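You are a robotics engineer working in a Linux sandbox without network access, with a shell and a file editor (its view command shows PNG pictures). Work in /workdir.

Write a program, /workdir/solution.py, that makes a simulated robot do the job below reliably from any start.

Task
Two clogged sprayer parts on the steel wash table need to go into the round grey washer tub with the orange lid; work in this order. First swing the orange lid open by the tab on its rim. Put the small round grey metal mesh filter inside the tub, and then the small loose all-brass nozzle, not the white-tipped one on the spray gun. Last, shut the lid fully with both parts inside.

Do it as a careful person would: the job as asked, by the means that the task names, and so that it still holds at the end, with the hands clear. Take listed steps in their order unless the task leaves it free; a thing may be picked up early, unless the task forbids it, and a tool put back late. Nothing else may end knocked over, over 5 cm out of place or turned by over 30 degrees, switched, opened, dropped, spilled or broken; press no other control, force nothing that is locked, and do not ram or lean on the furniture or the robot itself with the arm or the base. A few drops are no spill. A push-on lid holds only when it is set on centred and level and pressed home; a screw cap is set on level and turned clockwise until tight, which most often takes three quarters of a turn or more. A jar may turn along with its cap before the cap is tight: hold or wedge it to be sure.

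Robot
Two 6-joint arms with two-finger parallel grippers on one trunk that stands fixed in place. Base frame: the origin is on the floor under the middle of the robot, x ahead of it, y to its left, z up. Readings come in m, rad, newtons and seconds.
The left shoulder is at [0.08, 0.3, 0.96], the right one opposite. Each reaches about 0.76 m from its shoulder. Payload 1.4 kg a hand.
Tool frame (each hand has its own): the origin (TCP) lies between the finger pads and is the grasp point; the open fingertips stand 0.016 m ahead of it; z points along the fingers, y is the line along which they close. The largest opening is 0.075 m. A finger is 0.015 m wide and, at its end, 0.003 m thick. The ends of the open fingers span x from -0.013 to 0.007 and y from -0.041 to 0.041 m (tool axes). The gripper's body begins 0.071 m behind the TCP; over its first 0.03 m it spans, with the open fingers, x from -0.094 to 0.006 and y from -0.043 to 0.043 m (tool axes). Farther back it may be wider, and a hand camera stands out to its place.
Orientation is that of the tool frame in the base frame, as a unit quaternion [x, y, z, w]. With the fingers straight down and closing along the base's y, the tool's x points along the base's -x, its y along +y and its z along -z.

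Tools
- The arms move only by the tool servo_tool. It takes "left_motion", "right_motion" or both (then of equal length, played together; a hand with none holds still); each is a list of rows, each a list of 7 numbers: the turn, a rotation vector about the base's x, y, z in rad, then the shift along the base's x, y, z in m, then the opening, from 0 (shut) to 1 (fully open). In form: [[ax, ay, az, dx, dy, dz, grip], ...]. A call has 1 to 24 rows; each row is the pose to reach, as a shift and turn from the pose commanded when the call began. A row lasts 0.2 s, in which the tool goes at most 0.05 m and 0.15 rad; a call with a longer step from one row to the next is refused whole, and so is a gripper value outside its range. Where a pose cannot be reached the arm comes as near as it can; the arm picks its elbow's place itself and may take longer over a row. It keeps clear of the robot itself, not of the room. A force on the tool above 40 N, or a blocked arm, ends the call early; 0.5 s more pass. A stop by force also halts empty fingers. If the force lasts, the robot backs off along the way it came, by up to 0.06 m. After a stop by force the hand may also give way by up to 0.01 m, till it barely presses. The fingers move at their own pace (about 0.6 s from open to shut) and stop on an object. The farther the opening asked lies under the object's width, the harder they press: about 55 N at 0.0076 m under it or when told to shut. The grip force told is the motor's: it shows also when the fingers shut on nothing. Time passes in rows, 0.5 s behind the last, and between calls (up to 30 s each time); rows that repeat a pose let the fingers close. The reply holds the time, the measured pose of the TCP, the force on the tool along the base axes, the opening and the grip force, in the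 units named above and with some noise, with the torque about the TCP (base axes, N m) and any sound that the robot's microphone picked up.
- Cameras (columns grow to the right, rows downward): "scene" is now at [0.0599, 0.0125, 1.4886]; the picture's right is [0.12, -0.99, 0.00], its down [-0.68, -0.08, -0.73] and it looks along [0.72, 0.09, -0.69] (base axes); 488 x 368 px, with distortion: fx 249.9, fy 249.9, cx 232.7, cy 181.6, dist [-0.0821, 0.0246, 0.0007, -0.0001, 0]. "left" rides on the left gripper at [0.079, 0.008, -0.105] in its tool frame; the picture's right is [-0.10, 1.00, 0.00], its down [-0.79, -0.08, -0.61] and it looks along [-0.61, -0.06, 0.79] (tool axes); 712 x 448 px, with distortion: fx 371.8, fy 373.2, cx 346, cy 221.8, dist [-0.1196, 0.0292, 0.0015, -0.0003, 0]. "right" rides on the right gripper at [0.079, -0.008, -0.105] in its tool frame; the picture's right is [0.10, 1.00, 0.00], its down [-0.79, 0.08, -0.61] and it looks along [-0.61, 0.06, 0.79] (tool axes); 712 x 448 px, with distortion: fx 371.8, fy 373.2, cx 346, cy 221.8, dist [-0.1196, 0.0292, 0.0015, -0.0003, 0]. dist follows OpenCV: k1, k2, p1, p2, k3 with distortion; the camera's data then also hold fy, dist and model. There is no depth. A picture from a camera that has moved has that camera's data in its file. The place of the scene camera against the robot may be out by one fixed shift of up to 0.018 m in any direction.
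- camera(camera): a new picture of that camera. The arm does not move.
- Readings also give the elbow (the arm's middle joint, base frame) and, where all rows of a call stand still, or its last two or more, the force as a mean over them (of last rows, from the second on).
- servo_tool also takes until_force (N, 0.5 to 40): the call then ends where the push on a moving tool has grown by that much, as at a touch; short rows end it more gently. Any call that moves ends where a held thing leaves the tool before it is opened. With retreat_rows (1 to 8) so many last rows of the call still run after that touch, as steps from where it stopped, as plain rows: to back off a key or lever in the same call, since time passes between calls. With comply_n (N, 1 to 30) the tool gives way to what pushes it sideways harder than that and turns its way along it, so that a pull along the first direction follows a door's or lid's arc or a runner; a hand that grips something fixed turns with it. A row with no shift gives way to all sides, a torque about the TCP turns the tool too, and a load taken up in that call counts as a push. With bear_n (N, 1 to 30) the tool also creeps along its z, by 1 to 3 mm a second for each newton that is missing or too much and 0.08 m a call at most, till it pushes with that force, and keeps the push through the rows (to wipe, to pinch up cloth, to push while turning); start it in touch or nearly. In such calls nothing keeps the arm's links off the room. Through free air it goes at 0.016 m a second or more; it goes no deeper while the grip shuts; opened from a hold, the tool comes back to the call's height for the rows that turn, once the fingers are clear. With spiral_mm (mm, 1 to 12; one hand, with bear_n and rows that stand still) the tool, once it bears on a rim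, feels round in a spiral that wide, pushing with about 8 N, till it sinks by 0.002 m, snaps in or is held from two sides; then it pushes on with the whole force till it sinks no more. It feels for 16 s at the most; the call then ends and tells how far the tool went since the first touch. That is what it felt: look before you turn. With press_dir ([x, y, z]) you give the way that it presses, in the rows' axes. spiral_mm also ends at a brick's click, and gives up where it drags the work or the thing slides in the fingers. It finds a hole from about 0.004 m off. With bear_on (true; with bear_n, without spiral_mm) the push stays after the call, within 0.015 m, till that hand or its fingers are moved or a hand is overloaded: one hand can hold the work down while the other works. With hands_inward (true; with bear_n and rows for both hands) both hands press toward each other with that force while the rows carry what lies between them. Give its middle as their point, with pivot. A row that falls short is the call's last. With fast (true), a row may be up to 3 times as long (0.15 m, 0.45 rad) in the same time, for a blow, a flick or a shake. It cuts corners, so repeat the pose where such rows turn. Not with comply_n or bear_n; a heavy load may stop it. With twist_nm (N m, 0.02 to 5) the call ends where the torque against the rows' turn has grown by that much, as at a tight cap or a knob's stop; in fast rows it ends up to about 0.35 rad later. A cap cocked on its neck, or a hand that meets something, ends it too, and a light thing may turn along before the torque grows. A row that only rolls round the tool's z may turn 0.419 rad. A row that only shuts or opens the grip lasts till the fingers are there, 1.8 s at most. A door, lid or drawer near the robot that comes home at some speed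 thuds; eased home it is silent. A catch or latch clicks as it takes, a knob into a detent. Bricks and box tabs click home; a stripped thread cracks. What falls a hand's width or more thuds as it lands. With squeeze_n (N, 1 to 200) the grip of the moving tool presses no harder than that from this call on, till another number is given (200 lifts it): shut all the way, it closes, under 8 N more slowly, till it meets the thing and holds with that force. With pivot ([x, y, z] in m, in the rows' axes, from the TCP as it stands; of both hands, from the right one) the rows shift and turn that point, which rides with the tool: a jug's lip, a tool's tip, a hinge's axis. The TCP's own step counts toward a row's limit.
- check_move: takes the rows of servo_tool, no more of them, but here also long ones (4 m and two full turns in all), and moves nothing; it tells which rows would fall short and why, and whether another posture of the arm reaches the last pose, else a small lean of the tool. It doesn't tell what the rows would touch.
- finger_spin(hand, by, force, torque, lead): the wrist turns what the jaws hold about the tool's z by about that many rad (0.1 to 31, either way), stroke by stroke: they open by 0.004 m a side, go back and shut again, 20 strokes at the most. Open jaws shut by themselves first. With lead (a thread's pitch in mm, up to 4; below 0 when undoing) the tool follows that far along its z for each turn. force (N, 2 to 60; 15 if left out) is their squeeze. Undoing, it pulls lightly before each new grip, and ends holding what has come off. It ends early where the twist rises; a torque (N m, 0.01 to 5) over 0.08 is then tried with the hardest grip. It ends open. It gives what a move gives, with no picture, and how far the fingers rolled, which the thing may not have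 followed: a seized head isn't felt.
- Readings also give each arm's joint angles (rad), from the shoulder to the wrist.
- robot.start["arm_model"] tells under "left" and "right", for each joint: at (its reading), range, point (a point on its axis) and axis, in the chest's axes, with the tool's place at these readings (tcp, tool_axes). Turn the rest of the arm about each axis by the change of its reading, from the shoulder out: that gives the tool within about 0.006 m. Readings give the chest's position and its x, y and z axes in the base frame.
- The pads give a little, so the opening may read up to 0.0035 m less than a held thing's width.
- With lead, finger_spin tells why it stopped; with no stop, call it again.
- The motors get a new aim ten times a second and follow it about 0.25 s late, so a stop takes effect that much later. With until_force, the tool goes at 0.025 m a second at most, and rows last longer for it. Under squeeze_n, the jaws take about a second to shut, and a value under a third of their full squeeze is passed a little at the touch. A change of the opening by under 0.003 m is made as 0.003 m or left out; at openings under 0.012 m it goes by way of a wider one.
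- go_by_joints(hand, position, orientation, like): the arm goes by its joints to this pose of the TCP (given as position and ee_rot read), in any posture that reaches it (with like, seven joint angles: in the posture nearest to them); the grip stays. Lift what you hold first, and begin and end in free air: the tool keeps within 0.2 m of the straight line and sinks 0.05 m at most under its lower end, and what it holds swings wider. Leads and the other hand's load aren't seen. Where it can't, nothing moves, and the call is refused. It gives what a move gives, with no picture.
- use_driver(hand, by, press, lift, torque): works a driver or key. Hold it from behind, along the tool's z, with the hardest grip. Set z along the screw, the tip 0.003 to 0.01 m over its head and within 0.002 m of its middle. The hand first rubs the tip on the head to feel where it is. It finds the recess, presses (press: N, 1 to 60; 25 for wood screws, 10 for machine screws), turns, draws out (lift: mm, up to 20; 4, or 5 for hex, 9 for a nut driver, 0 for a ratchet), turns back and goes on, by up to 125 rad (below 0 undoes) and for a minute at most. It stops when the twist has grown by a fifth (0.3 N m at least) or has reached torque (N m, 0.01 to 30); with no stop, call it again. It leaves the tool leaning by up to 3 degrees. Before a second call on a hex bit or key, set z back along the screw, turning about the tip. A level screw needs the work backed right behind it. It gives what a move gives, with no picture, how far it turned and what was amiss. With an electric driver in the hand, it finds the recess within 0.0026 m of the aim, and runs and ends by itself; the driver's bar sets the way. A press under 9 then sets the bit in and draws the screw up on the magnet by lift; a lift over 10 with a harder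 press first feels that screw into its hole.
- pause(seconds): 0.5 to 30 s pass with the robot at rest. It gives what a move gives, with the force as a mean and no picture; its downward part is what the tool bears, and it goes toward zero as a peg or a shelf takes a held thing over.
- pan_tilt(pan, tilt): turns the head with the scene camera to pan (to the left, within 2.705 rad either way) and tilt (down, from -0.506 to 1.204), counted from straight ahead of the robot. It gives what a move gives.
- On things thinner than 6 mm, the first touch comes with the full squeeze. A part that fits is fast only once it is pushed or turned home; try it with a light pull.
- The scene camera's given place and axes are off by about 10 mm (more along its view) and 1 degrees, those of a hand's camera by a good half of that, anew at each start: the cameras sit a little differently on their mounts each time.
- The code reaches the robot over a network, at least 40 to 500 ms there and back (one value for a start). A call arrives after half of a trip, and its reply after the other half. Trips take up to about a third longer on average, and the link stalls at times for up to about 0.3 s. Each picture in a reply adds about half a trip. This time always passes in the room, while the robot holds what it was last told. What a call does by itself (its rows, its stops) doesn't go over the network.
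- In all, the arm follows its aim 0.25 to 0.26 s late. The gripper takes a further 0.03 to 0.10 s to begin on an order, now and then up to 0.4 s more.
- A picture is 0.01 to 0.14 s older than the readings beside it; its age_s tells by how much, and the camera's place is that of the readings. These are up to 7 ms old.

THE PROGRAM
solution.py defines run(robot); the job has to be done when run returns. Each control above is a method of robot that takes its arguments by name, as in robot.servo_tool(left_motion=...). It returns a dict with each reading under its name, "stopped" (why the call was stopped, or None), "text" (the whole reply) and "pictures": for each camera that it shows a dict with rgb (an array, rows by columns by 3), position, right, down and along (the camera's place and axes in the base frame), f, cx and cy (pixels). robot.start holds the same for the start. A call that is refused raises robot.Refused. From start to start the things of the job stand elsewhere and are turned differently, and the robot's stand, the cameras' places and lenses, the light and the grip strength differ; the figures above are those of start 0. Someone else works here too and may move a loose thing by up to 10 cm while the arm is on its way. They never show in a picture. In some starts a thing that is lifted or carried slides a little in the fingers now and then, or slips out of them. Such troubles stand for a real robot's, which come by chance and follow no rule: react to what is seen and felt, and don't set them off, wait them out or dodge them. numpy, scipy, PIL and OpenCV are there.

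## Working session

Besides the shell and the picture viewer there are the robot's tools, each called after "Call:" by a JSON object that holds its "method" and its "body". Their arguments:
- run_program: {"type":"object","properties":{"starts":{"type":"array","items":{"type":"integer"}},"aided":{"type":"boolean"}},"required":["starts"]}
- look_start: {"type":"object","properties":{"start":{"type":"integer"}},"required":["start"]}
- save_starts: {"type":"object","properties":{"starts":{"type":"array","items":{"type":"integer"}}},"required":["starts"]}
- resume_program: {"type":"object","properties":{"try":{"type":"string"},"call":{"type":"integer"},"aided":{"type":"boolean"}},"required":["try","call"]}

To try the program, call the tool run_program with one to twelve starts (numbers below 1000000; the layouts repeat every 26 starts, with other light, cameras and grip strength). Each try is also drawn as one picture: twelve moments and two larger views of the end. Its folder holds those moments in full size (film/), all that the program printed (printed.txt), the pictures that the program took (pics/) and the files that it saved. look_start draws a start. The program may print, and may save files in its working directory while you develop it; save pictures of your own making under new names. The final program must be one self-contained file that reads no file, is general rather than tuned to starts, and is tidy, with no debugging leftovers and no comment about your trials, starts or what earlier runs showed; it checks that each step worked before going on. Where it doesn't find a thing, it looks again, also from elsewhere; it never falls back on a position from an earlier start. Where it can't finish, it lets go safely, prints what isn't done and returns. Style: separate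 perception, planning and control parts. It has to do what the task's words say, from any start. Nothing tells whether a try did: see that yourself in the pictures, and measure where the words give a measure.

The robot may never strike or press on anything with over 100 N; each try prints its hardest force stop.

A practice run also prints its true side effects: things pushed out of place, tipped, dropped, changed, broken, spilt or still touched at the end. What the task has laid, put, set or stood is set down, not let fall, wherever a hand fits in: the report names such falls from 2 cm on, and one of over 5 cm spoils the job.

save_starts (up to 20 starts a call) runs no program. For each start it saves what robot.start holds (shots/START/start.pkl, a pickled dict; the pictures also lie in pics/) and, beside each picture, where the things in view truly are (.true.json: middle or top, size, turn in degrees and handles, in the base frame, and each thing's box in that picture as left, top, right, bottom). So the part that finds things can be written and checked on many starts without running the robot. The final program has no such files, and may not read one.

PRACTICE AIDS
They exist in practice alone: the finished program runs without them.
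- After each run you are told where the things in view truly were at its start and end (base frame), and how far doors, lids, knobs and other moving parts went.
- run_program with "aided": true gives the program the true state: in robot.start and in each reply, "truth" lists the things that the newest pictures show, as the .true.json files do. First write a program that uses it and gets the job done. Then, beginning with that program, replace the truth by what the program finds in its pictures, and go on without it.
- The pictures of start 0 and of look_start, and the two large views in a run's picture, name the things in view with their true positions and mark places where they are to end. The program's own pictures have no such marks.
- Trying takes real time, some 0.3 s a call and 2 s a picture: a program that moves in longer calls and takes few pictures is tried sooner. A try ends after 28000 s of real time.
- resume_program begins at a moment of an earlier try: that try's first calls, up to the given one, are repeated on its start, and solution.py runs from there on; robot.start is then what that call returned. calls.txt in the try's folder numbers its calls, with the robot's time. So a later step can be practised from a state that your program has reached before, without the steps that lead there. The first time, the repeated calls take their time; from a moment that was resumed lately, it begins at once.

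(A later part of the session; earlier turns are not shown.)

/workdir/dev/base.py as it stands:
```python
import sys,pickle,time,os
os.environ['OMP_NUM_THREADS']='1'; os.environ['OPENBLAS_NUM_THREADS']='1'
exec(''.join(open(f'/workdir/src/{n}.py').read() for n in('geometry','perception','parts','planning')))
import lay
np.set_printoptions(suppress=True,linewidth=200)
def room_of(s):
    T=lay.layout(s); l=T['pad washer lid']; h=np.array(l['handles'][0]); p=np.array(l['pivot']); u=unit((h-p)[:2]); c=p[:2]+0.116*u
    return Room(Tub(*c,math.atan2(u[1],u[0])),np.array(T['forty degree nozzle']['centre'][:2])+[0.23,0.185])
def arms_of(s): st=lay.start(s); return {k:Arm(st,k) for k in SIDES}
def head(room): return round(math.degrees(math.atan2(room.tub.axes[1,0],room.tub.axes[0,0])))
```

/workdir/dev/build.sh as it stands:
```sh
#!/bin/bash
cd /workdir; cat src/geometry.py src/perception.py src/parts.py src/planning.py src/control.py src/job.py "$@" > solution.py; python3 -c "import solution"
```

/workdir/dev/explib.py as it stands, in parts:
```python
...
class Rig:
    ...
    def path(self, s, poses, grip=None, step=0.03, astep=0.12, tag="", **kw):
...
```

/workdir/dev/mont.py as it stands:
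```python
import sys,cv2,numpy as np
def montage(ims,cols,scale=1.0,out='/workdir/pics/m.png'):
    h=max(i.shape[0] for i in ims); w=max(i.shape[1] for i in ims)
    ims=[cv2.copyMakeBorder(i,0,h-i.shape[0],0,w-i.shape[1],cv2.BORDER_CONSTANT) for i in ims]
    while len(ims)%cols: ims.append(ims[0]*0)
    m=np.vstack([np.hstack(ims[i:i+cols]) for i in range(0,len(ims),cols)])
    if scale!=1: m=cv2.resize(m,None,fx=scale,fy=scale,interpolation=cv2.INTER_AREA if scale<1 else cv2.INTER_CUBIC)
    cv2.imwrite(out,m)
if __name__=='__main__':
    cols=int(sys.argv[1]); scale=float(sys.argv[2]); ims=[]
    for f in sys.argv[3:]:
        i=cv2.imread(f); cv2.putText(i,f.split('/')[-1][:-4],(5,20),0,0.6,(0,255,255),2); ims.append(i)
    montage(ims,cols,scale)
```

Call:
{"method": "run_program", "body": {"starts": [90,91,92,93,94,102,103]}}

```text
start 90: the program ran to its end; ended at 494 s after 261 calls; force stops 1, the hardest at 40 N; side effects: none; picture: runs/031_start90/film.png
truly, at the start (base frame, m): pad washer lid middle [0.549, -0.021, 0.917], turned to -0.0 degrees (shut 0.0, open 95.0); foam cannon mesh filter middle [0.446, -0.228, 0.808], turned 79.0 degrees; pad washer middle [0.542, -0.021, 0.855], turned 90.0 degrees; wash sponge middle [0.5, -0.38, 0.817]; air blow gun middle [0.6, 0.402, 0.812], turned 61.0 degrees; air blow gun trigger middle [0.562, 0.395, 0.812], turned to -0.0 degrees (shut 0.0, open 18.0); forty degree nozzle middle [0.64, -0.185, 0.816], turned 90.0 degrees; spray gun trigger middle [0.584, -0.518, 0.816], turned to -0.0 degrees (shut 0.0, open 18.0); spray gun middle [0.577, -0.395, 0.816], turned 86.0 degrees; pad washer crank middle [0.544, 0.016, 0.945], turned to -0.0 degrees (shut 0.0, open 360.0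)
truly, at the end (base frame, m): pad washer lid middle [0.543, -0.013, 0.917], turned to -0.0 degrees (shut 0.0, open 95.0); pad washer middle [0.535, -0.013, 0.855], turned 91.0 degrees; wash sponge middle [0.5, -0.38, 0.817]; air blow gun middle [0.6, 0.402, 0.812], turned 61.0 degrees; air blow gun trigger middle [0.562, 0.395, 0.812], turned to -0.0 degrees (shut 0.0, open 18.0); spray gun trigger middle [0.584, -0.518, 0.816], turned to -0.0 degrees (shut 0.0, open 18.0); spray gun middle [0.577, -0.395, 0.816], turned 86.0 degrees; pad washer crank middle [0.537, 0.024, 0.945], turned to 0.4 degrees (shut 0.0, open 360.0); forty degree nozzle middle [0.64, -0.185, 0.816], turned 90.0 degrees
truly, parts that move: pad washer lid turns from 0 (shut) to 95 (open) degrees: -0 at the start, -0 to 90.7 on the way, -0 at the end; air blow gun trigger turns from 0 (shut) to 18 (open) degrees: -0 at the start, -0 to -0 on the way, -0 at the end; spray gun trigger turns from 0 (shut) to 18 (open) degrees: -0 at the start, -0 to -0 on the way, -0 at the end; pad washer crank turns from 0 (shut) to 360 (open) degrees: -0 at the start, -0.3 to 1 on the way, 0.4 at the end; foamer pump slides from 0 (shut) to 55 (open) mm: -0 at the start, -0 to -0 on the way, -0 at the end; foamer vent button slides from 0 (shut) to 3 (open) mm: -0 at the start, -0 to -0 on the way, -0 at the end; foamer thumb trigger slides from 0 (shut) to 3 (open) mm: -0 at the start, -0 to -0 on the way, -0 at the end; sprung scrubbing wheel slides from 0 (shut) to 24 (open) mm: -0 at the start, -0 to -0 on the way, -0 at the end
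Done: both parts are in the tub and the lid is shut.

start 91: the program ran to its end; ended at 261 s after 163 calls; force stops 0; side effects: none; picture: runs/031_start91/film.png
truly, at the start (base frame, m): pad washer lid middle [0.549, -0.012, 0.917], turned to -0.0 degrees (shut 0.0, open 95.0); foam cannon mesh filter middle [0.37, -0.126, 0.808], turned 42.0 degrees; pad washer middle [0.549, -0.005, 0.855], turned 0.0 degrees; clogged brass nozzle middle [0.342, 0.228, 0.817], turned 179.0 degrees; air blow gun middle [0.5, 0.352, 0.812], turned 61.0 degrees; air blow gun trigger middle [0.462, 0.345, 0.812], turned to -0.0 degrees (shut 0.0, open 18.0); wash sponge middle [0.4, -0.43, 0.817]; forty degree nozzle middle [0.54, -0.235, 0.816], turned 90.0 degrees; spray gun trigger middle [0.484, -0.568, 0.816], turned to -0.0 degrees (shut 0.0, open 18.0); spray gun middle [0.477, -0.445, 0.816], turned 86.0 degrees; pad washer crank middle [0.586, -0.007, 0.945], turned to -0.0 degrees (shut 0.0, open 360.0); microfiber towel middle [0.775, 0.29, 0.803], its own corners [[0.861, 0.203, 0.801], [0.862, 0.21, 0.803], [0.857, 0.209, 0.804], [0.853, 0.207, 0.806]], 27% lying open; pump foamer middle [0.762, -0.05, 0.907], turned -90.0 degrees
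truly, at the end (base frame, m): pad washer lid middle [0.549, -0.012, 0.917], turned to 0.0 degrees (shut 0.0, open 95.0); pad washer middle [0.549, -0.004, 0.855], turned 0.0 degrees; wash sponge middle [0.4, -0.43, 0.817]; air blow gun trigger middle [0.462, 0.345, 0.812], turned to -0.0 degrees (shut 0.0, open 18.0); air blow gun middle [0.5, 0.352, 0.812], turned 61.0 degrees; spray gun trigger middle [0.484, -0.568, 0.816], turned to -0.0 degrees (shut 0.0, open 18.0); spray gun middle [0.477, -0.445, 0.816], turned 86.0 degrees; forty degree nozzle middle [0.54, -0.235, 0.816], turned 90.0 degrees; blower trigger middle [0.8, -0.495, 0.971], slid to -0.0 (shut 0.0, open 0.003); fifteen degree nozzle middle [0.855, -0.43, 1.075], turned 90.0 degrees; twenty-five degree nozzle middle [0.855, -0.5, 1.075], turned 90.0 degrees; pad washer crank middle [0.586, -0.006, 0.945], turned to 1.1 degrees (shut 0.0, open 360.0)
truly, parts that move: pad washer lid turns from 0 (shut) to 95 (open) degrees: -0 at the start, -0 to 90.7 on the way, 0 at the end; air blow gun trigger turns from 0 (shut) to 18 (open) degrees: -0 at the start, -0 to -0 on the way, -0 at the end; spray gun trigger turns from 0 (shut) to 18 (open) degrees: -0 at the start, -0 to -0 on the way, -0 at the end; pad washer crank turns from 0 (shut) to 360 (open) degrees: -0 at the start, -0.1 to 1.4 on the way, 1.1 at the end; blower trigger slides from 0 (shut) to 3 (open) mm: -0 at the start, -0 to -0 on the way, -0 at the end; foamer pump slides from 0 (shut) to 55 (open) mm: -0 at the start, -0 to -0 on the way, -0 at the end; foamer thumb trigger slides from 0 (shut) to 3 (open) mm: -0 at the start, -0 to -0 on the way, -0 at the end; foamer vent button slides from 0 (shut) to 3 (open) mm: -0 at the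 start, -0 to -0 on the way, -0 at the end
Done: both parts are in the tub and the lid is shut.

start 92: the program ran to its end; ended at 281 s after 179 calls; force stops 0; side effects: none; picture: runs/031_start92/film.png
truly, at the start (base frame, m): pad washer lid middle [0.592, 0.01, 0.917], turned to -0.0 degrees (shut 0.0, open 95.0); foam cannon mesh filter middle [0.454, -0.164, 0.808], turned 86.0 degrees; pad washer middle [0.592, 0.003, 0.855], turned -176.0 degrees; clogged brass nozzle middle [0.469, 0.164, 0.817], turned 75.0 degrees; wash sponge middle [0.5, -0.38, 0.817]; air blow gun middle [0.6, 0.402, 0.812], turned 61.0 degrees; air blow gun trigger middle [0.562, 0.395, 0.812], turned to -0.0 degrees (shut 0.0, open 18.0); forty degree nozzle middle [0.64, -0.185, 0.816], turned 90.0 degrees; spray gun trigger middle [0.584, -0.518, 0.816], turned to -0.0 degrees (shut 0.0, open 18.0); spray gun middle [0.577, -0.395, 0.816], turned 86.0 degrees; pad washer crank middle [0.555, 0.002, 0.945], turned to -0.0 degrees (shut 0.0, open 360.0)
truly, at the end (base frame, m): pad washer lid middle [0.59, 0.01, 0.917], turned to 0.0 degrees (shut 0.0, open 95.0); foam cannon mesh filter middle [0.61, 0.063, 0.82], turned 32.0 degrees; pad washer middle [0.59, 0.002, 0.855], turned -175.0 degrees; clogged brass nozzle middle [0.583, -0.011, 0.829], turned 67.0 degrees; wash sponge middle [0.5, -0.38, 0.817]; air blow gun middle [0.6, 0.402, 0.812], turned 61.0 degrees; air blow gun trigger middle [0.562, 0.395, 0.812], turned to -0.0 degrees (shut 0.0, open 18.0); spray gun trigger middle [0.584, -0.518, 0.816], turned to -0.0 degrees (shut 0.0, open 18.0); spray gun middle [0.577, -0.395, 0.816], turned 86.0 degrees; forty degree nozzle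 middle [0.64, -0.185, 0.816], turned 90.0 degrees; pad washer crank middle [0.554, 0.001, 0.945], turned to 0.5 degrees (shut 0.0, open 360.0)
truly, parts that move: pad washer lid turns from 0 (shut) to 95 (open) degrees: -0 at the start, -0 to 90.3 on the way, 0 at the end; air blow gun trigger turns from 0 (shut) to 18 (open) degrees: -0 at the start, -0 to -0 on the way, -0 at the end; spray gun trigger turns from 0 (shut) to 18 (open) degrees: -0 at the start, -0 to -0 on the way, -0 at the end; pad washer crank turns from 0 (shut) to 360 (open) degrees: -0 at the start, -0 to 0.9 on the way, 0.5 at the end; foamer vent button slides from 0 (shut) to 3 (open) mm: -0 at the start, -0 to -0 on the way, -0 at the end; foamer pump slides from 0 (shut) to 55 (open) mm: -0 at the start, -0 to -0 on the way, -0 at the end; foamer thumb trigger slides from 0 (shut) to 3 (open) mm: -0 at the start, -0 to -0 on the way, -0 at the end; sprung scrubbing wheel slides from 0 (shut) to 24 (open) mm: -0 at the start, -0 to 16.9 on the way, 16.9 at the end
Done: both parts are in the tub and the lid is shut.

start 93: the program ran to its end; ended at 266 s after 164 calls; force stops 0; side effects: none; picture: runs/031_start93/film.png
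truly, at the start (base frame, m): pad washer lid middle [0.552, -0.047, 0.917], turned to -0.0 degrees (shut 0.0, open 95.0); foam cannon mesh filter middle [0.411, -0.28, 0.808], turned 63.0 degrees; pad washer middle [0.559, -0.046, 0.855], turned -82.0 degrees; clogged brass nozzle middle [0.419, 0.171, 0.817], turned 90.0 degrees; air blow gun middle [0.55, 0.352, 0.812], turned 61.0 degrees; air blow gun trigger middle [0.512, 0.345, 0.812], turned to -0.0 degrees (shut 0.0, open 18.0); wash sponge middle [0.45, -0.43, 0.817]; forty degree nozzle middle [0.59, -0.235, 0.816], turned 90.0 degrees; pad washer crank middle [0.562, -0.082, 0.945], turned to -0.0 degrees (shut 0.0, open 360.0); spray gun trigger middle [0.534, -0.568, 0.816], turned to -0.0 degrees (shut 0.0, open 18.0); spray gun middle [0.527, -0.445, 0.816], turned 86.0 degrees; microfiber towel middle [0.825, 0.29, 0.803], its own corners [[0.911, 0.203, 0.801], [0.912, 0.21, 0.803], [0.907, 0.209, 0.804], [0.903, 0.207, 0.806]], 27% lying open
truly, at the end (base frame, m): pad washer lid middle [0.552, -0.047, 0.917], turned to -0.0 degrees (shut 0.0, open 95.0); pad washer middle [0.56, -0.046, 0.855], turned -82.0 degrees; wash sponge middle [0.45, -0.43, 0.817]; air blow gun middle [0.55, 0.352, 0.812], turned 61.0 degrees; air blow gun trigger middle [0.512, 0.345, 0.812], turned to -0.0 degrees (shut 0.0, open 18.0); spray gun trigger middle [0.534, -0.568, 0.816], turned to -0.0 degrees (shut 0.0, open 18.0); spray gun middle [0.527, -0.445, 0.816], turned 86.0 degrees; forty degree nozzle middle [0.59, -0.235, 0.816], turned 90.0 degrees; pad washer crank middle [0.563, -0.082, 0.945], turned to 0.5 degrees (shut 0.0, open 360.0)
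truly, parts that move: pad washer lid turns from 0 (shut) to 95 (open) degrees: -0 at the start, -0 to 87.4 on the way, -0 at the end; air blow gun trigger turns from 0 (shut) to 18 (open) degrees: -0 at the start, -0 to -0 on the way, -0 at the end; pad washer crank turns from 0 (shut) to 360 (open) degrees: -0 at the start, -0.4 to 0.5 on the way, 0.5 at the end; spray gun trigger turns from 0 (shut) to 18 (open) degrees: -0 at the start, -0 to -0 on the way, -0 at the end; foamer vent button slides from 0 (shut) to 3 (open) mm: -0 at the start, -0 to -0 on the way, -0 at the end; foamer pump slides from 0 (shut) to 55 (open) mm: -0 at the start, -0 to -0 on the way, -0 at the end; foamer thumb trigger slides from 0 (shut) to 3 (open) mm: -0 at the start, -0 to -0 on the way, -0 at the end; sprung scrubbing wheel slides from 0 (shut) to 24 (open) mm: -0 at the start, -0 to 16.9 on the way, 16.9 at the end
Done: both parts are in the tub and the lid is shut.

start 94: the program ran to its end; ended at 261 s after 158 calls; force stops 1, the hardest at 40 N; side effects: none; picture: runs/031_start94/film.png
truly, at the start (base frame, m): pad washer lid middle [0.48, 0.013, 0.917], turned to -0.0 degrees (shut 0.0, open 95.0); foam cannon mesh filter middle [0.419, -0.173, 0.808], turned 89.0 degrees; pad washer middle [0.482, 0.02, 0.855], turned -16.0 degrees; clogged brass nozzle middle [0.462, 0.212, 0.817], turned 40.0 degrees; air blow gun middle [0.5, 0.352, 0.812], turned 61.0 degrees; air blow gun trigger middle [0.462, 0.345, 0.812], turned to -0.0 degrees (shut 0.0, open 18.0); wash sponge middle [0.4, -0.43, 0.817]; forty degree nozzle middle [0.54, -0.235, 0.816], turned 90.0 degrees; spray gun trigger middle [0.484, -0.568, 0.816], turned to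 -0.0 degrees (shut 0.0, open 18.0); spray gun middle [0.477, -0.445, 0.816], turned 86.0 degrees; pad washer crank middle [0.516, 0.008, 0.945], turned to -0.0 degrees (shut 0.0, open 360.0); microfiber towel middle [0.775, 0.29, 0.803], its own corners [[0.861, 0.203, 0.801], [0.862, 0.21, 0.803], [0.857, 0.209, 0.804], [0.853, 0.207, 0.806]], 27% lying open; pump foamer middle [0.762, -0.05, 0.907], turned -90.0 degrees
truly, at the end (base frame, m): pad washer lid middle [0.48, 0.013, 0.917], turned to 0.0 degrees (shut 0.0, open 95.0); pad washer middle [0.482, 0.021, 0.855], turned -16.0 degrees; air blow gun trigger middle [0.462, 0.345, 0.812], turned to -0.0 degrees (shut 0.0, open 18.0); wash sponge middle [0.4, -0.43, 0.817]; air blow gun middle [0.5, 0.352, 0.812], turned 61.0 degrees; spray gun trigger middle [0.484, -0.568, 0.816], turned to -0.0 degrees (shut 0.0, open 18.0); spray gun middle [0.477, -0.445, 0.816], turned 86.0 degrees; forty degree nozzle middle [0.54, -0.235, 0.816], turned 90.0 degrees; blower trigger middle [0.8, -0.495, 0.971], slid to -0.0 (shut 0.0, open 0.003); pad washer crank middle [0.517, 0.009, 0.945], turned to 1.0 degrees (shut 0.0, open 360.0); fifteen degree nozzle middle [0.855, -0.43, 1.075], turned 90.0 degrees; twenty-five degree nozzle middle [0.855, -0.5, 1.075], turned 90.0 degrees
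truly, parts that move: pad washer lid turns from 0 (shut) to 95 (open) degrees: -0 at the start, -0 to 90.4 on the way, 0 at the end; air blow gun trigger turns from 0 (shut) to 18 (open) degrees: -0 at the start, -0 to -0 on the way, -0 at the end; spray gun trigger turns from 0 (shut) to 18 (open) degrees: -0 at the start, -0 to -0 on the way, -0 at the end; pad washer crank turns from 0 (shut) to 360 (open) degrees: -0 at the start, -0 to 1.4 on the way, 1 at the end; blower trigger slides from 0 (shut) to 3 (open) mm: -0 at the start, -0 to -0 on the way, -0 at the end; foamer pump slides from 0 (shut) to 55 (open) mm: -0 at the start, -0 to -0 on the way, -0 at the end; foamer thumb trigger slides from 0 (shut) to 3 (open) mm: -0 at the start, -0 to -0 on the way, -0 at the end; foamer vent button slides from 0 (shut) to 3 (open) mm: -0 at the start, -0 to -0 on the way, -0 at the end
Done: both parts are in the tub and the lid is shut.

start 102: the program ran to its end; ended at 326 s after 165 calls; force stops 1, the hardest at 40 N; side effects: none; picture: runs/031_start102/film.png
truly, at the start (base frame, m): pad washer lid middle [0.55, 0.099, 0.917], turned to -0.0 degrees (shut 0.0, open 95.0); foam cannon mesh filter middle [0.389, -0.177, 0.808], turned 32.0 degrees; pad washer middle [0.549, 0.092, 0.855], turned 169.0 degrees; clogged brass nozzle middle [0.56, 0.305, 0.817], turned -177.0 degrees; wash sponge middle [0.45, -0.33, 0.817]; air blow gun middle [0.55, 0.452, 0.812], turned 61.0 degrees; air blow gun trigger middle [0.512, 0.445, 0.812], turned to -0.0 degrees (shut 0.0, open 18.0); spray gun trigger middle [0.534, -0.468, 0.816], turned to -0.0 degrees (shut 0.0, open 18.0); pad washer crank middle [0.513, 0.101, 0.945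], turned to -0.0 degrees (shut 0.0, open 360.0); spray gun middle [0.527, -0.345, 0.816], turned 86.0 degrees; forty degree nozzle middle [0.59, -0.135, 0.816], turned 90.0 degrees; microfiber towel middle [0.825, 0.39, 0.803], its own corners [[0.911, 0.303, 0.801], [0.912, 0.31, 0.803], [0.907, 0.309, 0.804], [0.903, 0.307, 0.806]], 27% lying open
truly, at the end (base frame, m): pad washer lid middle [0.55, 0.099, 0.917], turned to 0.0 degrees (shut 0.0, open 95.0); pad washer middle [0.549, 0.091, 0.855], turned 169.0 degrees; wash sponge middle [0.45, -0.33, 0.817]; air blow gun middle [0.55, 0.452, 0.812], turned 61.0 degrees; air blow gun trigger middle [0.512, 0.445, 0.812], turned to -0.0 degrees (shut 0.0, open 18.0); spray gun trigger middle [0.534, -0.468, 0.816], turned to -0.0 degrees (shut 0.0, open 18.0); spray gun middle [0.527, -0.345, 0.816], turned 86.0 degrees; pad washer crank middle [0.513, 0.101, 0.945], turned to 0.9 degrees (shut 0.0, open 360.0); forty degree nozzle middle [0.59, -0.135, 0.816], turned 90.0 degrees; blower trigger middle [0.85, -0.395, 0.971], slid to -0.0 (shut 0.0, open 0.003)
truly, parts that move: pad washer lid turns from 0 (shut) to 95 (open) degrees: -0 at the start, -0 to 92.2 on the way, 0 at the end; air blow gun trigger turns from 0 (shut) to 18 (open) degrees: -0 at the start, -0 to -0 on the way, -0 at the end; spray gun trigger turns from 0 (shut) to 18 (open) degrees: -0 at the start, -0 to -0 on the way, -0 at the end; pad washer crank turns from 0 (shut) to 360 (open) degrees: -0 at the start, -0.3 to 1.2 on the way, 0.9 at the end; blower trigger slides from 0 (shut) to 3 (open) mm: -0 at the start, -0 to -0 on the way, -0 at the end; foamer vent button slides from 0 (shut) to 3 (open) mm: -0 at the start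, -0 to -0 on the way, -0 at the end; foamer pump slides from 0 (shut) to 55 (open) mm: -0 at the start, -0 to -0 on the way, -0 at the end; foamer thumb trigger slides from 0 (shut) to 3 (open) mm: -0 at the start, -0 to -0 on the way, -0 at the end
Done: both parts are in the tub and the lid is shut.

start 103: the program ran to its end; ended at 517 s after 341 calls; force stops 0; side effects: none; picture: runs/031_start103/film.png
truly, at the start (base frame, m): pad washer lid middle [0.535, -0.026, 0.917], turned to -0.0 degrees (shut 0.0, open 95.0); pad washer middle [0.542, -0.026, 0.855], turned -94.0 degrees; clogged brass nozzle middle [0.367, 0.152, 0.817], turned 139.0 degrees; air blow gun middle [0.5, 0.302, 0.812], turned 61.0 degrees; air blow gun trigger middle [0.462, 0.295, 0.812], turned to -0.0 degrees (shut 0.0, open 18.0); forty degree nozzle middle [0.54, -0.285, 0.816], turned 90.0 degrees; wash sponge middle [0.4, -0.48, 0.817]; pad washer crank middle [0.537, -0.063, 0.945], turned to -0.0 degrees (shut 0.0, open 360.0); spray gun trigger middle [0.484, -0.618, 0.816], turned to -0.0 degrees (shut 0.0, open 18.0); spray gun middle [0.477, -0.495, 0.816], turned 86.0 degrees; microfiber towel middle [0.775, 0.24, 0.803], its own corners [[0.861, 0.153, 0.801], [0.862, 0.16, 0.803], [0.857, 0.159, 0.804], [0.853, 0.157, 0.806]], 27% lying open; pump foamer middle [0.762, -0.1, 0.907], turned -90.0 degrees; foamer head middle [0.77, -0.104, 0.992], turned -90.0 degrees
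truly, at the end (base frame, m): pad washer lid middle [0.532, -0.025, 0.917], turned to 0.0 degrees (shut 0.0, open 95.0); foam cannon mesh filter middle [0.517, -0.027, 0.82], turned 160.0 degrees; pad washer middle [0.54, -0.025, 0.855], turned -95.0 degrees; clogged brass nozzle middle [0.521, 0.024, 0.829], turned 175.0 degrees; wash sponge middle [0.4, -0.48, 0.817]; air blow gun trigger middle [0.462, 0.295, 0.812], turned to -0.0 degrees (shut 0.0, open 18.0); air blow gun middle [0.5, 0.302, 0.812], turned 61.0 degrees; forty degree nozzle middle [0.54, -0.285, 0.816], turned 90.0 degrees; spray gun trigger middle [0.484, -0.618, 0.816], turned to -0.0 degrees (shut 0.0, open 18.0); spray gun middle [0.477, -0.495, 0.816], turned 86.0 degrees; pad washer crank middle [0.535, -0.062, 0.945], turned to 0.9 degrees (shut 0.0, open 360.0); blower trigger middle [0.8, -0.545, 0.971], slid to -0.0 (shut 0.0, open 0.003); foamer thumb trigger middle [0.77, -0.14, 1.053], slid to -0.0 (shut 0.0, open 0.003); fifteen degree nozzle middle [0.855, -0.48, 1.075], turned 90.0 degrees; foamer head middle [0.77, -0.104, 0.992], turned -90.0 degrees
truly, parts that move: pad washer lid turns from 0 (shut) to 95 (open) degrees: -0 at the start, -0 to 87.6 on the way, 0 at the end; air blow gun trigger turns from 0 (shut) to 18 (open) degrees: -0 at the start, -0 to -0 on the way, -0 at the end; pad washer crank turns from 0 (shut) to 360 (open) degrees: -0 at the start, -1.7 to 0.9 on the way, 0.9 at the end; spray gun trigger turns from 0 (shut) to 18 (open) degrees: -0 at the start, -0 to -0 on the way, -0 at the end; blower trigger slides from 0 (shut) to 3 (open) mm: -0 at the start, -0 to -0 on the way, -0 at the end; foamer thumb trigger slides from 0 (shut) to 3 (open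) mm: -0 at the start, -0 to -0 on the way, -0 at the end; foamer vent button slides from 0 (shut) to 3 (open) mm: -0 at the start, -0 to -0 on the way, -0 at the end; foamer pump slides from 0 (shut) to 55 (open) mm: -0 at the start, -0 to -0 on the way, -0 at the end
Done: both parts are in the tub and the lid is shut.
```

```bash
cd /workdir && python3 dev/intub.py 030 031; ls runs/031_start103/pics | grep png | sed 's/.png//' | tr '\n' ' '; echo; ls runs/031_start90/pics | grep png | sed 's/.png//' | tr '\n' ' '
```

```text
none /workdir/runs/030_start88
none /workdir/runs/031_start102
none /workdir/runs/031_start92
000_left 000_right 000_scene 002_left 005_right 007_scene 009_left 013_left 017_right 021_right 025_right 028_right 035_scene 036_right 041_scene 042_right 049_left 054_left 073_left 076_scene 077_scene 081_right 086_right 092_right 102_right 103_scene 115_right 119_right 122_scene 125_left 129_left 134_left 138_scene 141_left 144_left 148_left 153_left 165_left 166_scene 177_left 180_left 185_right 189_right 213_right 215_scene 218_right 221_right 233_right 235_scene 238_right 241_right 254_right 256_scene 259_right 262_right 272_right 274_scene 275_scene 278_right 281_right 291_right 293_scene 296_right 301_right 314_right 316_scene 319_right 322_right 335_right 337_scene 340_right 344_right 357_right 359_scene 360_scene 363_right 366_right 376_right 379_scene 
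000_left 000_right 000_scene 002_left 005_right 007_scene 010_left 014_left 018_right 022_right 026_right 052_scene 054_scene 058_left 061_left 070_scene 071_left 077_left 081_left 099_left 102_scene 103_scene 106_right 110_right 113_right 117_right 124_right 134_right 135_scene 148_right 153_scene 156_left 160_left 166_left 182_scene 185_left 189_left 196_left 207_left 219_left 224_right 227_right 248_right 250_scene 253_right 281_scene 283_scene 286_left 290_left 296_left 299_scene 
```

View /workdir/pics/m.png

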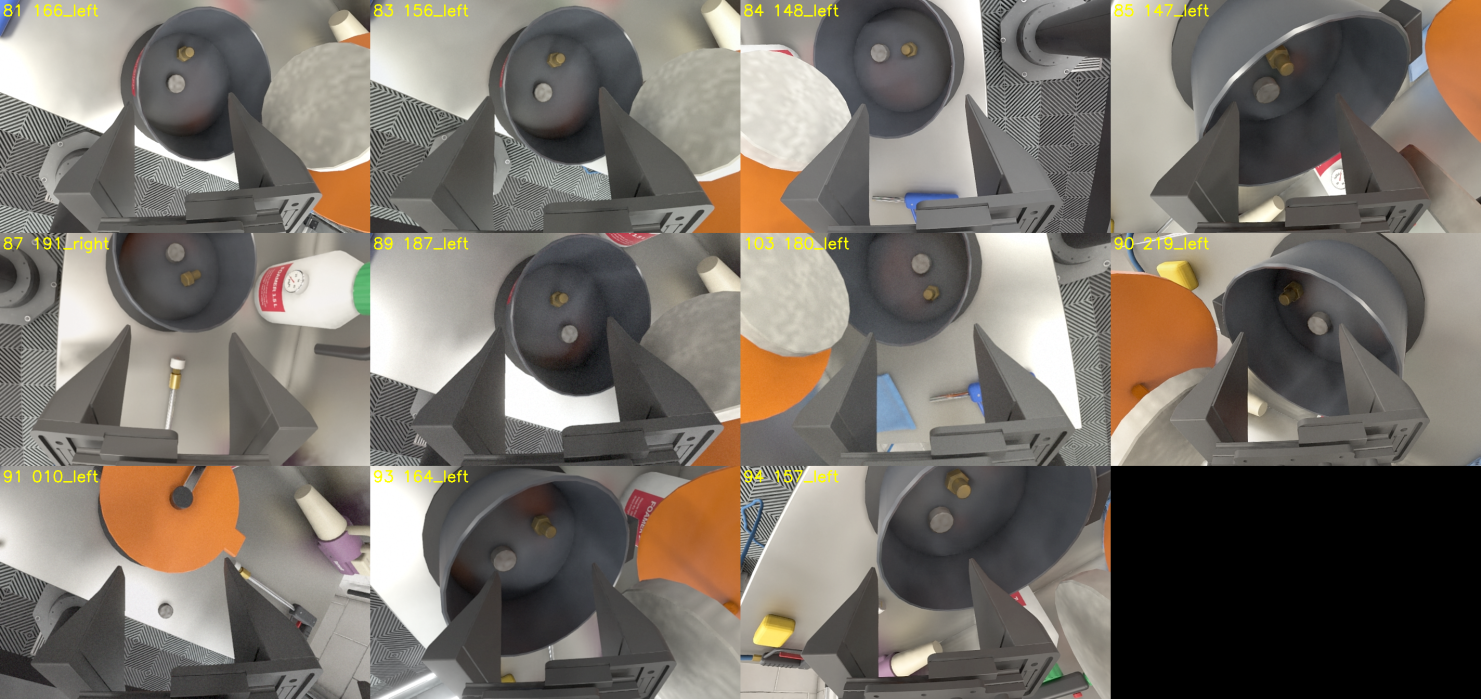

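```bash
cd /workdir && ls runs/031_start91/pics | grep png | sed 's/.png//' | tail -14 | tr '\n' ' '; echo; ls runs/031_start102/pics | grep png | sed 's/.png//' | tail -14| tr '\n' ' '; dev/build.sh dev/wrap.py
```

```text
107_scene 119_right 123_right 126_scene 129_left 133_left 138_left 148_left 149_scene 161_left 166_left 171_left 191_left 194_scene 
108_scene 121_left 124_scene 127_left 131_left 138_left 149_left 150_scene 162_left 166_left 170_left 175_left 193_left 195_scene 
```

Call:
{"method": "run_program", "body": {"starts": [103], "aided": true}}

```text
start 103: the program ran to its end; ended at 253 s after 158 calls; force stops 1, the hardest at 40 N; side effects: none; picture: runs/032_start103/film.png
truly, at the start (base frame, m): pad washer lid middle [0.535, -0.026, 0.917], turned to -0.0 degrees (shut 0.0, open 95.0); pad washer middle [0.542, -0.026, 0.855], turned -94.0 degrees; clogged brass nozzle middle [0.367, 0.152, 0.817], turned 139.0 degrees; air blow gun middle [0.5, 0.302, 0.812], turned 61.0 degrees; air blow gun trigger middle [0.462, 0.295, 0.812], turned to -0.0 degrees (shut 0.0, open 18.0); forty degree nozzle middle [0.54, -0.285, 0.816], turned 90.0 degrees; wash sponge middle [0.4, -0.48, 0.817]; pad washer crank middle [0.537, -0.063, 0.945], turned to -0.0 degrees (shut 0.0, open 360.0); spray gun trigger middle [0.484, -0.618, 0.816], turned to -0.0 degrees (shut 0.0, open 18.0); spray gun middle [0.477, -0.495, 0.816], turned 86.0 degrees; microfiber towel middle [0.775, 0.24, 0.803], its own corners [[0.861, 0.153, 0.801], [0.862, 0.16, 0.803], [0.857, 0.159, 0.804], [0.853, 0.157, 0.806]], 27% lying open; pump foamer middle [0.762, -0.1, 0.907], turned -90.0 degrees; foamer head middle [0.77, -0.104, 0.992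], turned -90.0 degrees
truly, at the end (base frame, m): pad washer lid middle [0.535, -0.026, 0.917], turned to -0.0 degrees (shut 0.0, open 95.0); foam cannon mesh filter middle [0.515, -0.032, 0.82], turned 163.0 degrees; pad washer middle [0.543, -0.026, 0.855], turned -94.0 degrees; clogged brass nozzle middle [0.595, 0.002, 0.829], turned 81.0 degrees; wash sponge middle [0.4, -0.48, 0.817]; air blow gun trigger middle [0.462, 0.295, 0.812], turned to -0.0 degrees (shut 0.0, open 18.0); air blow gun middle [0.5, 0.302, 0.812], turned 61.0 degrees; forty degree nozzle middle [0.54, -0.285, 0.816], turned 90.0 degrees; spray gun trigger middle [0.484, -0.618, 0.816], turned to -0.0 degrees (shut 0.0, open 18.0); spray gun middle [0.477, -0.495, 0.816], turned 86.0 degrees; pad washer crank middle [0.537, -0.063, 0.945], turned to -0.2 degrees (shut 0.0, open 360.0); blower trigger middle [0.8, -0.545, 0.971], slid to -0.0 (shut 0.0, open 0.003); foamer thumb trigger middle [0.77, -0.14, 1.053], slid to -0.0 (shut 0.0, open 0.003); fifteen degree nozzle middle [0.855, -0.48, 1.075], turned 90.0 degrees
truly, parts that move: pad washer lid turns from 0 (shut) to 95 (open) degrees: -0 at the start, -0 to 87.7 on the way, -0 at the end; air blow gun trigger turns from 0 (shut) to 18 (open) degrees: -0 at the start, -0 to -0 on the way, -0 at the end; pad washer crank turns from 0 (shut) to 360 (open) degrees: -0 at the start, -1.1 to -0 on the way, -0.2 at the end; spray gun trigger turns from 0 (shut) to 18 (open) degrees: -0 at the start, -0 to -0 on the way, -0 at the end; blower trigger slides from 0 (shut) to 3 (open) mm: -0 at the start, -0 to -0 on the way, -0 at the end; foamer thumb trigger slides from 0 (shut) to 3 (open) mm: -0 at the start, -0 to -0 on the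 way, -0 at the end; foamer vent button slides from 0 (shut) to 3 (open) mm: -0 at the start, -0 to -0 on the way, -0 at the end; foamer pump slides from 0 (shut) to 55 (open) mm: -0 at the start, -0 to -0 on the way, -0 at the end
Done: both parts are in the tub and the lid is shut.
```

```bash
cd /workdir && dev/build.sh && cmp solution.py /tmp/solution_029.py; tail -n 45 runs/032_start103/notes.txt | cut -c1-170
```

```text
 32 route right legs 3 clear 36 (0s)
 35    lid left True angle 6.0+-0.2 true [  0.54   -0.027 176.009   5.8  ] err [ 0.7 -3.3 -1. ]
 39    lid left True angle 6.0+-0.2 true [  0.54   -0.027 176.009   5.8  ] err [ 3.1 -5.4 -1. ]
 53    lid left True angle 90.9+-0.8 true [  0.54   -0.027 176.009  87.706] err [  0.9 -10.4  -0.9]
 55    lid scene True angle 89.9+-1.2 true [  0.54   -0.027 176.009  87.706] err [ 0.5 -8.1  0. ]
 56 look m scene 0.43 [ 0.545 -0.566  0.808] next 0.43 MISS [(5, np.float64(0.35))] [0.498, -0.189, 0.808] (1s)
 59 look m right 0.82 [ 0.497 -0.199  0.809] next 0.21 err [ -1.  -10.3   1.3] tilt 0 (1s)
 59 plan_transfer right cost 0.9 up [-0.47  0.   -0.88] y [-0.97  0.23  0.  ] clutter 160 (2s)
 63 look m right 0.77 [ 0.497 -0.204  0.81 ] next 0.19 err [ -0.5 -15.3   2.5] tilt 0 (1s)
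 68 look m right 0.76 [ 0.496 -0.203  0.81 ] next 0.20 err [ -2.1 -13.9   2. ] tilt 0 (1s)
 72 set_grip right 0.000 -> 0.0306 tip z 0.8059 (0s)
 73 set_grip right 0.000 -> 0.0304 tip z 0.8059 (0s)
 75 held err [ -2.9 -15.6  -0. ] tilt 2
 76 route right legs 2 clear 36 (0s)
 78    lid right None angle 89.9+-1.2 true [  0.54   -0.027 176.009  87.706] err [ 0.5 -8.1  0. ]
 79    lid scene True angle 89.9+-1.1 true [  0.54   -0.027 176.009  87.706] err [ 0.4 -8.  -0.1]
 82 MOVED foam cannon mesh filter [0.504, -0.037, 0.877] -> [0.51, -0.033, 0.852] tilt 6 from tub 0.031
 83 MOVED foam cannon mesh filter [0.51, -0.033, 0.852] -> [0.515, -0.031, 0.825] tilt 6 from tub 0.026
 86 set_grip right 0.043 -> 0.0432 tip z 0.8241 (0s)
 89 look m right 0.24 [ 0.524 -0.036  0.82 ] next 0.16 err [ 9.2 -3.9 -0.4] tilt 0 (3s)
 90 route right legs 2 clear 32 (0s)
 92 look m right 0.77 [ 0.525 -0.04   0.82 ] next 0.23 err [ 9.8 -8.4 -0.3] tilt 0 (1s)
 94 look b scene 0.73 [0.374 0.148 0.817] next 0.63 err [ 6.5 -4.4 -0. ] tilt 0 (1s)
 97 look b left 0.71 [0.372 0.149 0.818] err [ 4.5 -2.8  1.1] tilt 0 (1s)
 97 plan_transfer left cost 0.0 up [-0.07  0.   -1.  ] y [0.33 0.94 0.  ] clutter 284 (3s)
100 look b left 0.73 [0.371 0.149 0.818] next 0.34 err [ 3.6 -2.9  0.8] tilt 0 (1s)
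105 look b left 0.65 [0.37  0.149 0.816] next 0.08 err [ 3.2 -2.8 -0.9] tilt 0 (1s)
111 set_grip left 0.000 -> 0.0148 tip z 0.8155 (0s)
112 set_grip left 0.000 -> 0.0144 tip z 0.8155 (0s)
114 held err [ 3.1 -1.8 -3.3] tilt 0
114 route left legs 2 clear 43 (0s)
116    lid left None angle 89.9+-1.1 true [  0.54   -0.027 176.009  87.706] err [ 0.4 -8.  -0.1]
117    lid scene True angle 89.9+-1.0 true [  0.54   -0.027 176.009  87.706] err [ 0.1 -8.  -0.1]
120 MOVED clogged brass nozzle [0.545, -0.015, 0.881] -> [0.554, -0.005, 0.858] tilt 33 from tub 0.026
121 MOVED clogged brass nozzle [0.554, -0.005, 0.858] -> [0.563, 0.004, 0.835] tilt 33 from tub 0.038
124 set_grip left 0.027 -> 0.0276 tip z 0.8332 (0s)
127 look b left 0.66 [ 0.582 -0.005  0.831] next -0.00 err [ 1.4 -8.   2.4] tilt 0 (1s)
127 plan_stroke right-1 cost 14.1 90>3 (5s)
128 route left legs 3 clear 27 (1s)
132    lid right True angle 88.3+-0.7 true [  0.54   -0.027 176.009  87.706] err [ 0.6 -7.1 -1. ]
135    lid right None angle 88.3+-0.7 true [  0.54   -0.027 176.009  87.706] err [ 0.6 -7.1 -1. ]
136    lid scene True angle 88.3+-0.6 true [  0.54   -0.027 176.009  87.706] err [ 0.5 -7.6 -0.9]
154    ! ['heard: click', 'stopped in row 8 (right hand): the force on the tool passed its limit at 40 N (the readings are from after the stop); the commanded pose is now
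156    lid right True angle -3.1+-0.6 true [  0.54   -0.027 176.009  -0.   ] err [ 0.2 -2.  -2.1]
158    lid scene True angle -0.3+-0.9 true [  0.54   -0.027 176.009  -0.   ] err [ 2.1 -7.1 -1.3]
```

```bash
cd /workdir && cat > /tmp/v.py <<'EOF'
import sys,cv2,numpy as np; sys.path.insert(0,'dev')
from mont import montage
P='runs/031_start103/pics/'
ims=[]
for n in (76,215,235,256,293,337,359,379):
    im=cv2.imread(P+'%03d_scene.png'%n)[150:290,160:340]; im=cv2.resize(im,(356,277),interpolation=cv2.INTER_CUBIC); cv2.putText(im,str(n),(5,20),0,0.7,(0,255,255),2); ims.append(im)
for f in [P+'%03d_right.png'%n for n in (213,221,233,291,357,376)]+['runs/031_start91/pics/161_left.png','runs/031_start102/pics/166_left.png']:
    im=cv2.resize(cv2.imread(f),(356,224),interpolation=cv2.INTER_AREA); cv2.putText(im,f.split('start')[1].replace('/pics',''),(5,20),0,0.6,(0,255,255),2); ims.append(im)
montage(ims,4,1.0)
EOF
python3 /tmp/v.py; awk '$1>=165' runs/031_start103/calls.txt | awk '{printf "%s:%s:%s ", $1, $2, substr($4,1,1)}' | cut -c1-2500
```

```text
165:248.3:s 166:249.8:s 167:251.4:s 168:253.0:s 169:254.6:s 170:256.1:s 171:257.7:s 172:259.3:s 173:261.1:s 174:262.9:s 175:264.5:s 176:266.0:s 177:268.0:s 178:270.0:s 179:272.4:s 180:275.1:s 181:277.9:s 182:279.5:s 183:279.5:c 184:283.4:s 185:283.4:c 186:286.9:s 187:289.8:s 188:289.8:c 189:290.9:s 190:292.4:s 191:292.5:c 192:293.4:s 193:294.2:s 194:295.0:s 195:296.0:s 196:298.1:s 197:300.1:s 198:302.5:s 199:304.9:s 200:307.6:s 201:309.4:s 202:309.5:c 203:312.8:s 204:312.8:c 205:316.8:s 206:319.8:s 207:319.9:c 208:320.9:s 209:322.5:s 210:322.6:c 211:323.5:s 212:324.3:s 213:325.1:s 214:325.9:s 215:326.8:s 216:328.6:s 217:330.6:s 218:332.9:s 219:335.3:s 220:338.2:s 221:340.0:s 222:340.0:c 223:343.4:s 224:343.4:c 225:347.5:s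 226:350.3:s 227:350.4:c 228:351.3:s 229:352.9:s 230:353.0:c 231:354.0:s 232:355.0:s 233:356.7:s 234:358.9:s 235:361.3:s 236:363.7:s 237:366.5:s 238:368.2:s 239:368.3:c 240:371.5:s 241:371.5:c 242:371.6:c 243:375.1:s 244:377.9:s 245:377.9:c 246:378.9:s 247:380.5:s 248:380.6:c 249:381.6:s 250:382.5:s 251:384.3:s 252:386.3:s 253:388.6:s 254:391.2:s 255:394.0:s 256:395.8:s 257:395.8:c 258:399.0:s 259:399.1:c 260:401.9:s 261:404.7:s 262:404.8:c 263:405.8:s 264:406.5:s 265:407.3:s 266:408.9:s 267:408.9:c 268:409.9:s 269:410.7:s 270:411.4:s 271:412.2:s 272:413.2:s 273:414.9:s 274:416.9:s 275:419.3:s 276:421.6:s 277:424.4:s 278:426.2:s 279:426.2:c 280:429.5:s 281:429.6:c 282:433.2:s 283:436.0:s 284:436.1:c 285:437.1:s 286:438.7:s 287:438.7:c 288:439.7:s 289:440.4:s 290:441.2:s 291:442.0:s 292:443.0:s 293:444.7:s 294:446.8:s 295:449.1:s 296:451.5:s 297:454.3:s 298:456.1:s 299:456.2:c 300:459.5:s 301:459.5:c 302:462.4:s 303:465.2:s 304:465.2:c 305:466.3:s 306:467.1:s 307:468.6:s 308:468.7:c 309:469.6:s 310:470.4:s 311:471.2:s 312:472.0:s 313:472.9:s 314:474.7:s 315:476.7:s 316:479.1:s 317:481.4:s 318:484.2:s 319:486.0:s 320:486.0:c 321:489.2:s 322:489.2:c 323:489.4:c 324:492.4:s 325:495.3:s 326:495.4:c 327:496.3:s 328:497.9:s 329:497.9:c 330:498.9:s 331:499.7:s 332:500.7:s 333:502.4:s 334:504.4:s 335:506.8:s 336:509.1:s 337:511.9:s 338:513.7:s 339:513.8:c 340:517.3:s 341:517.4:c 
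```

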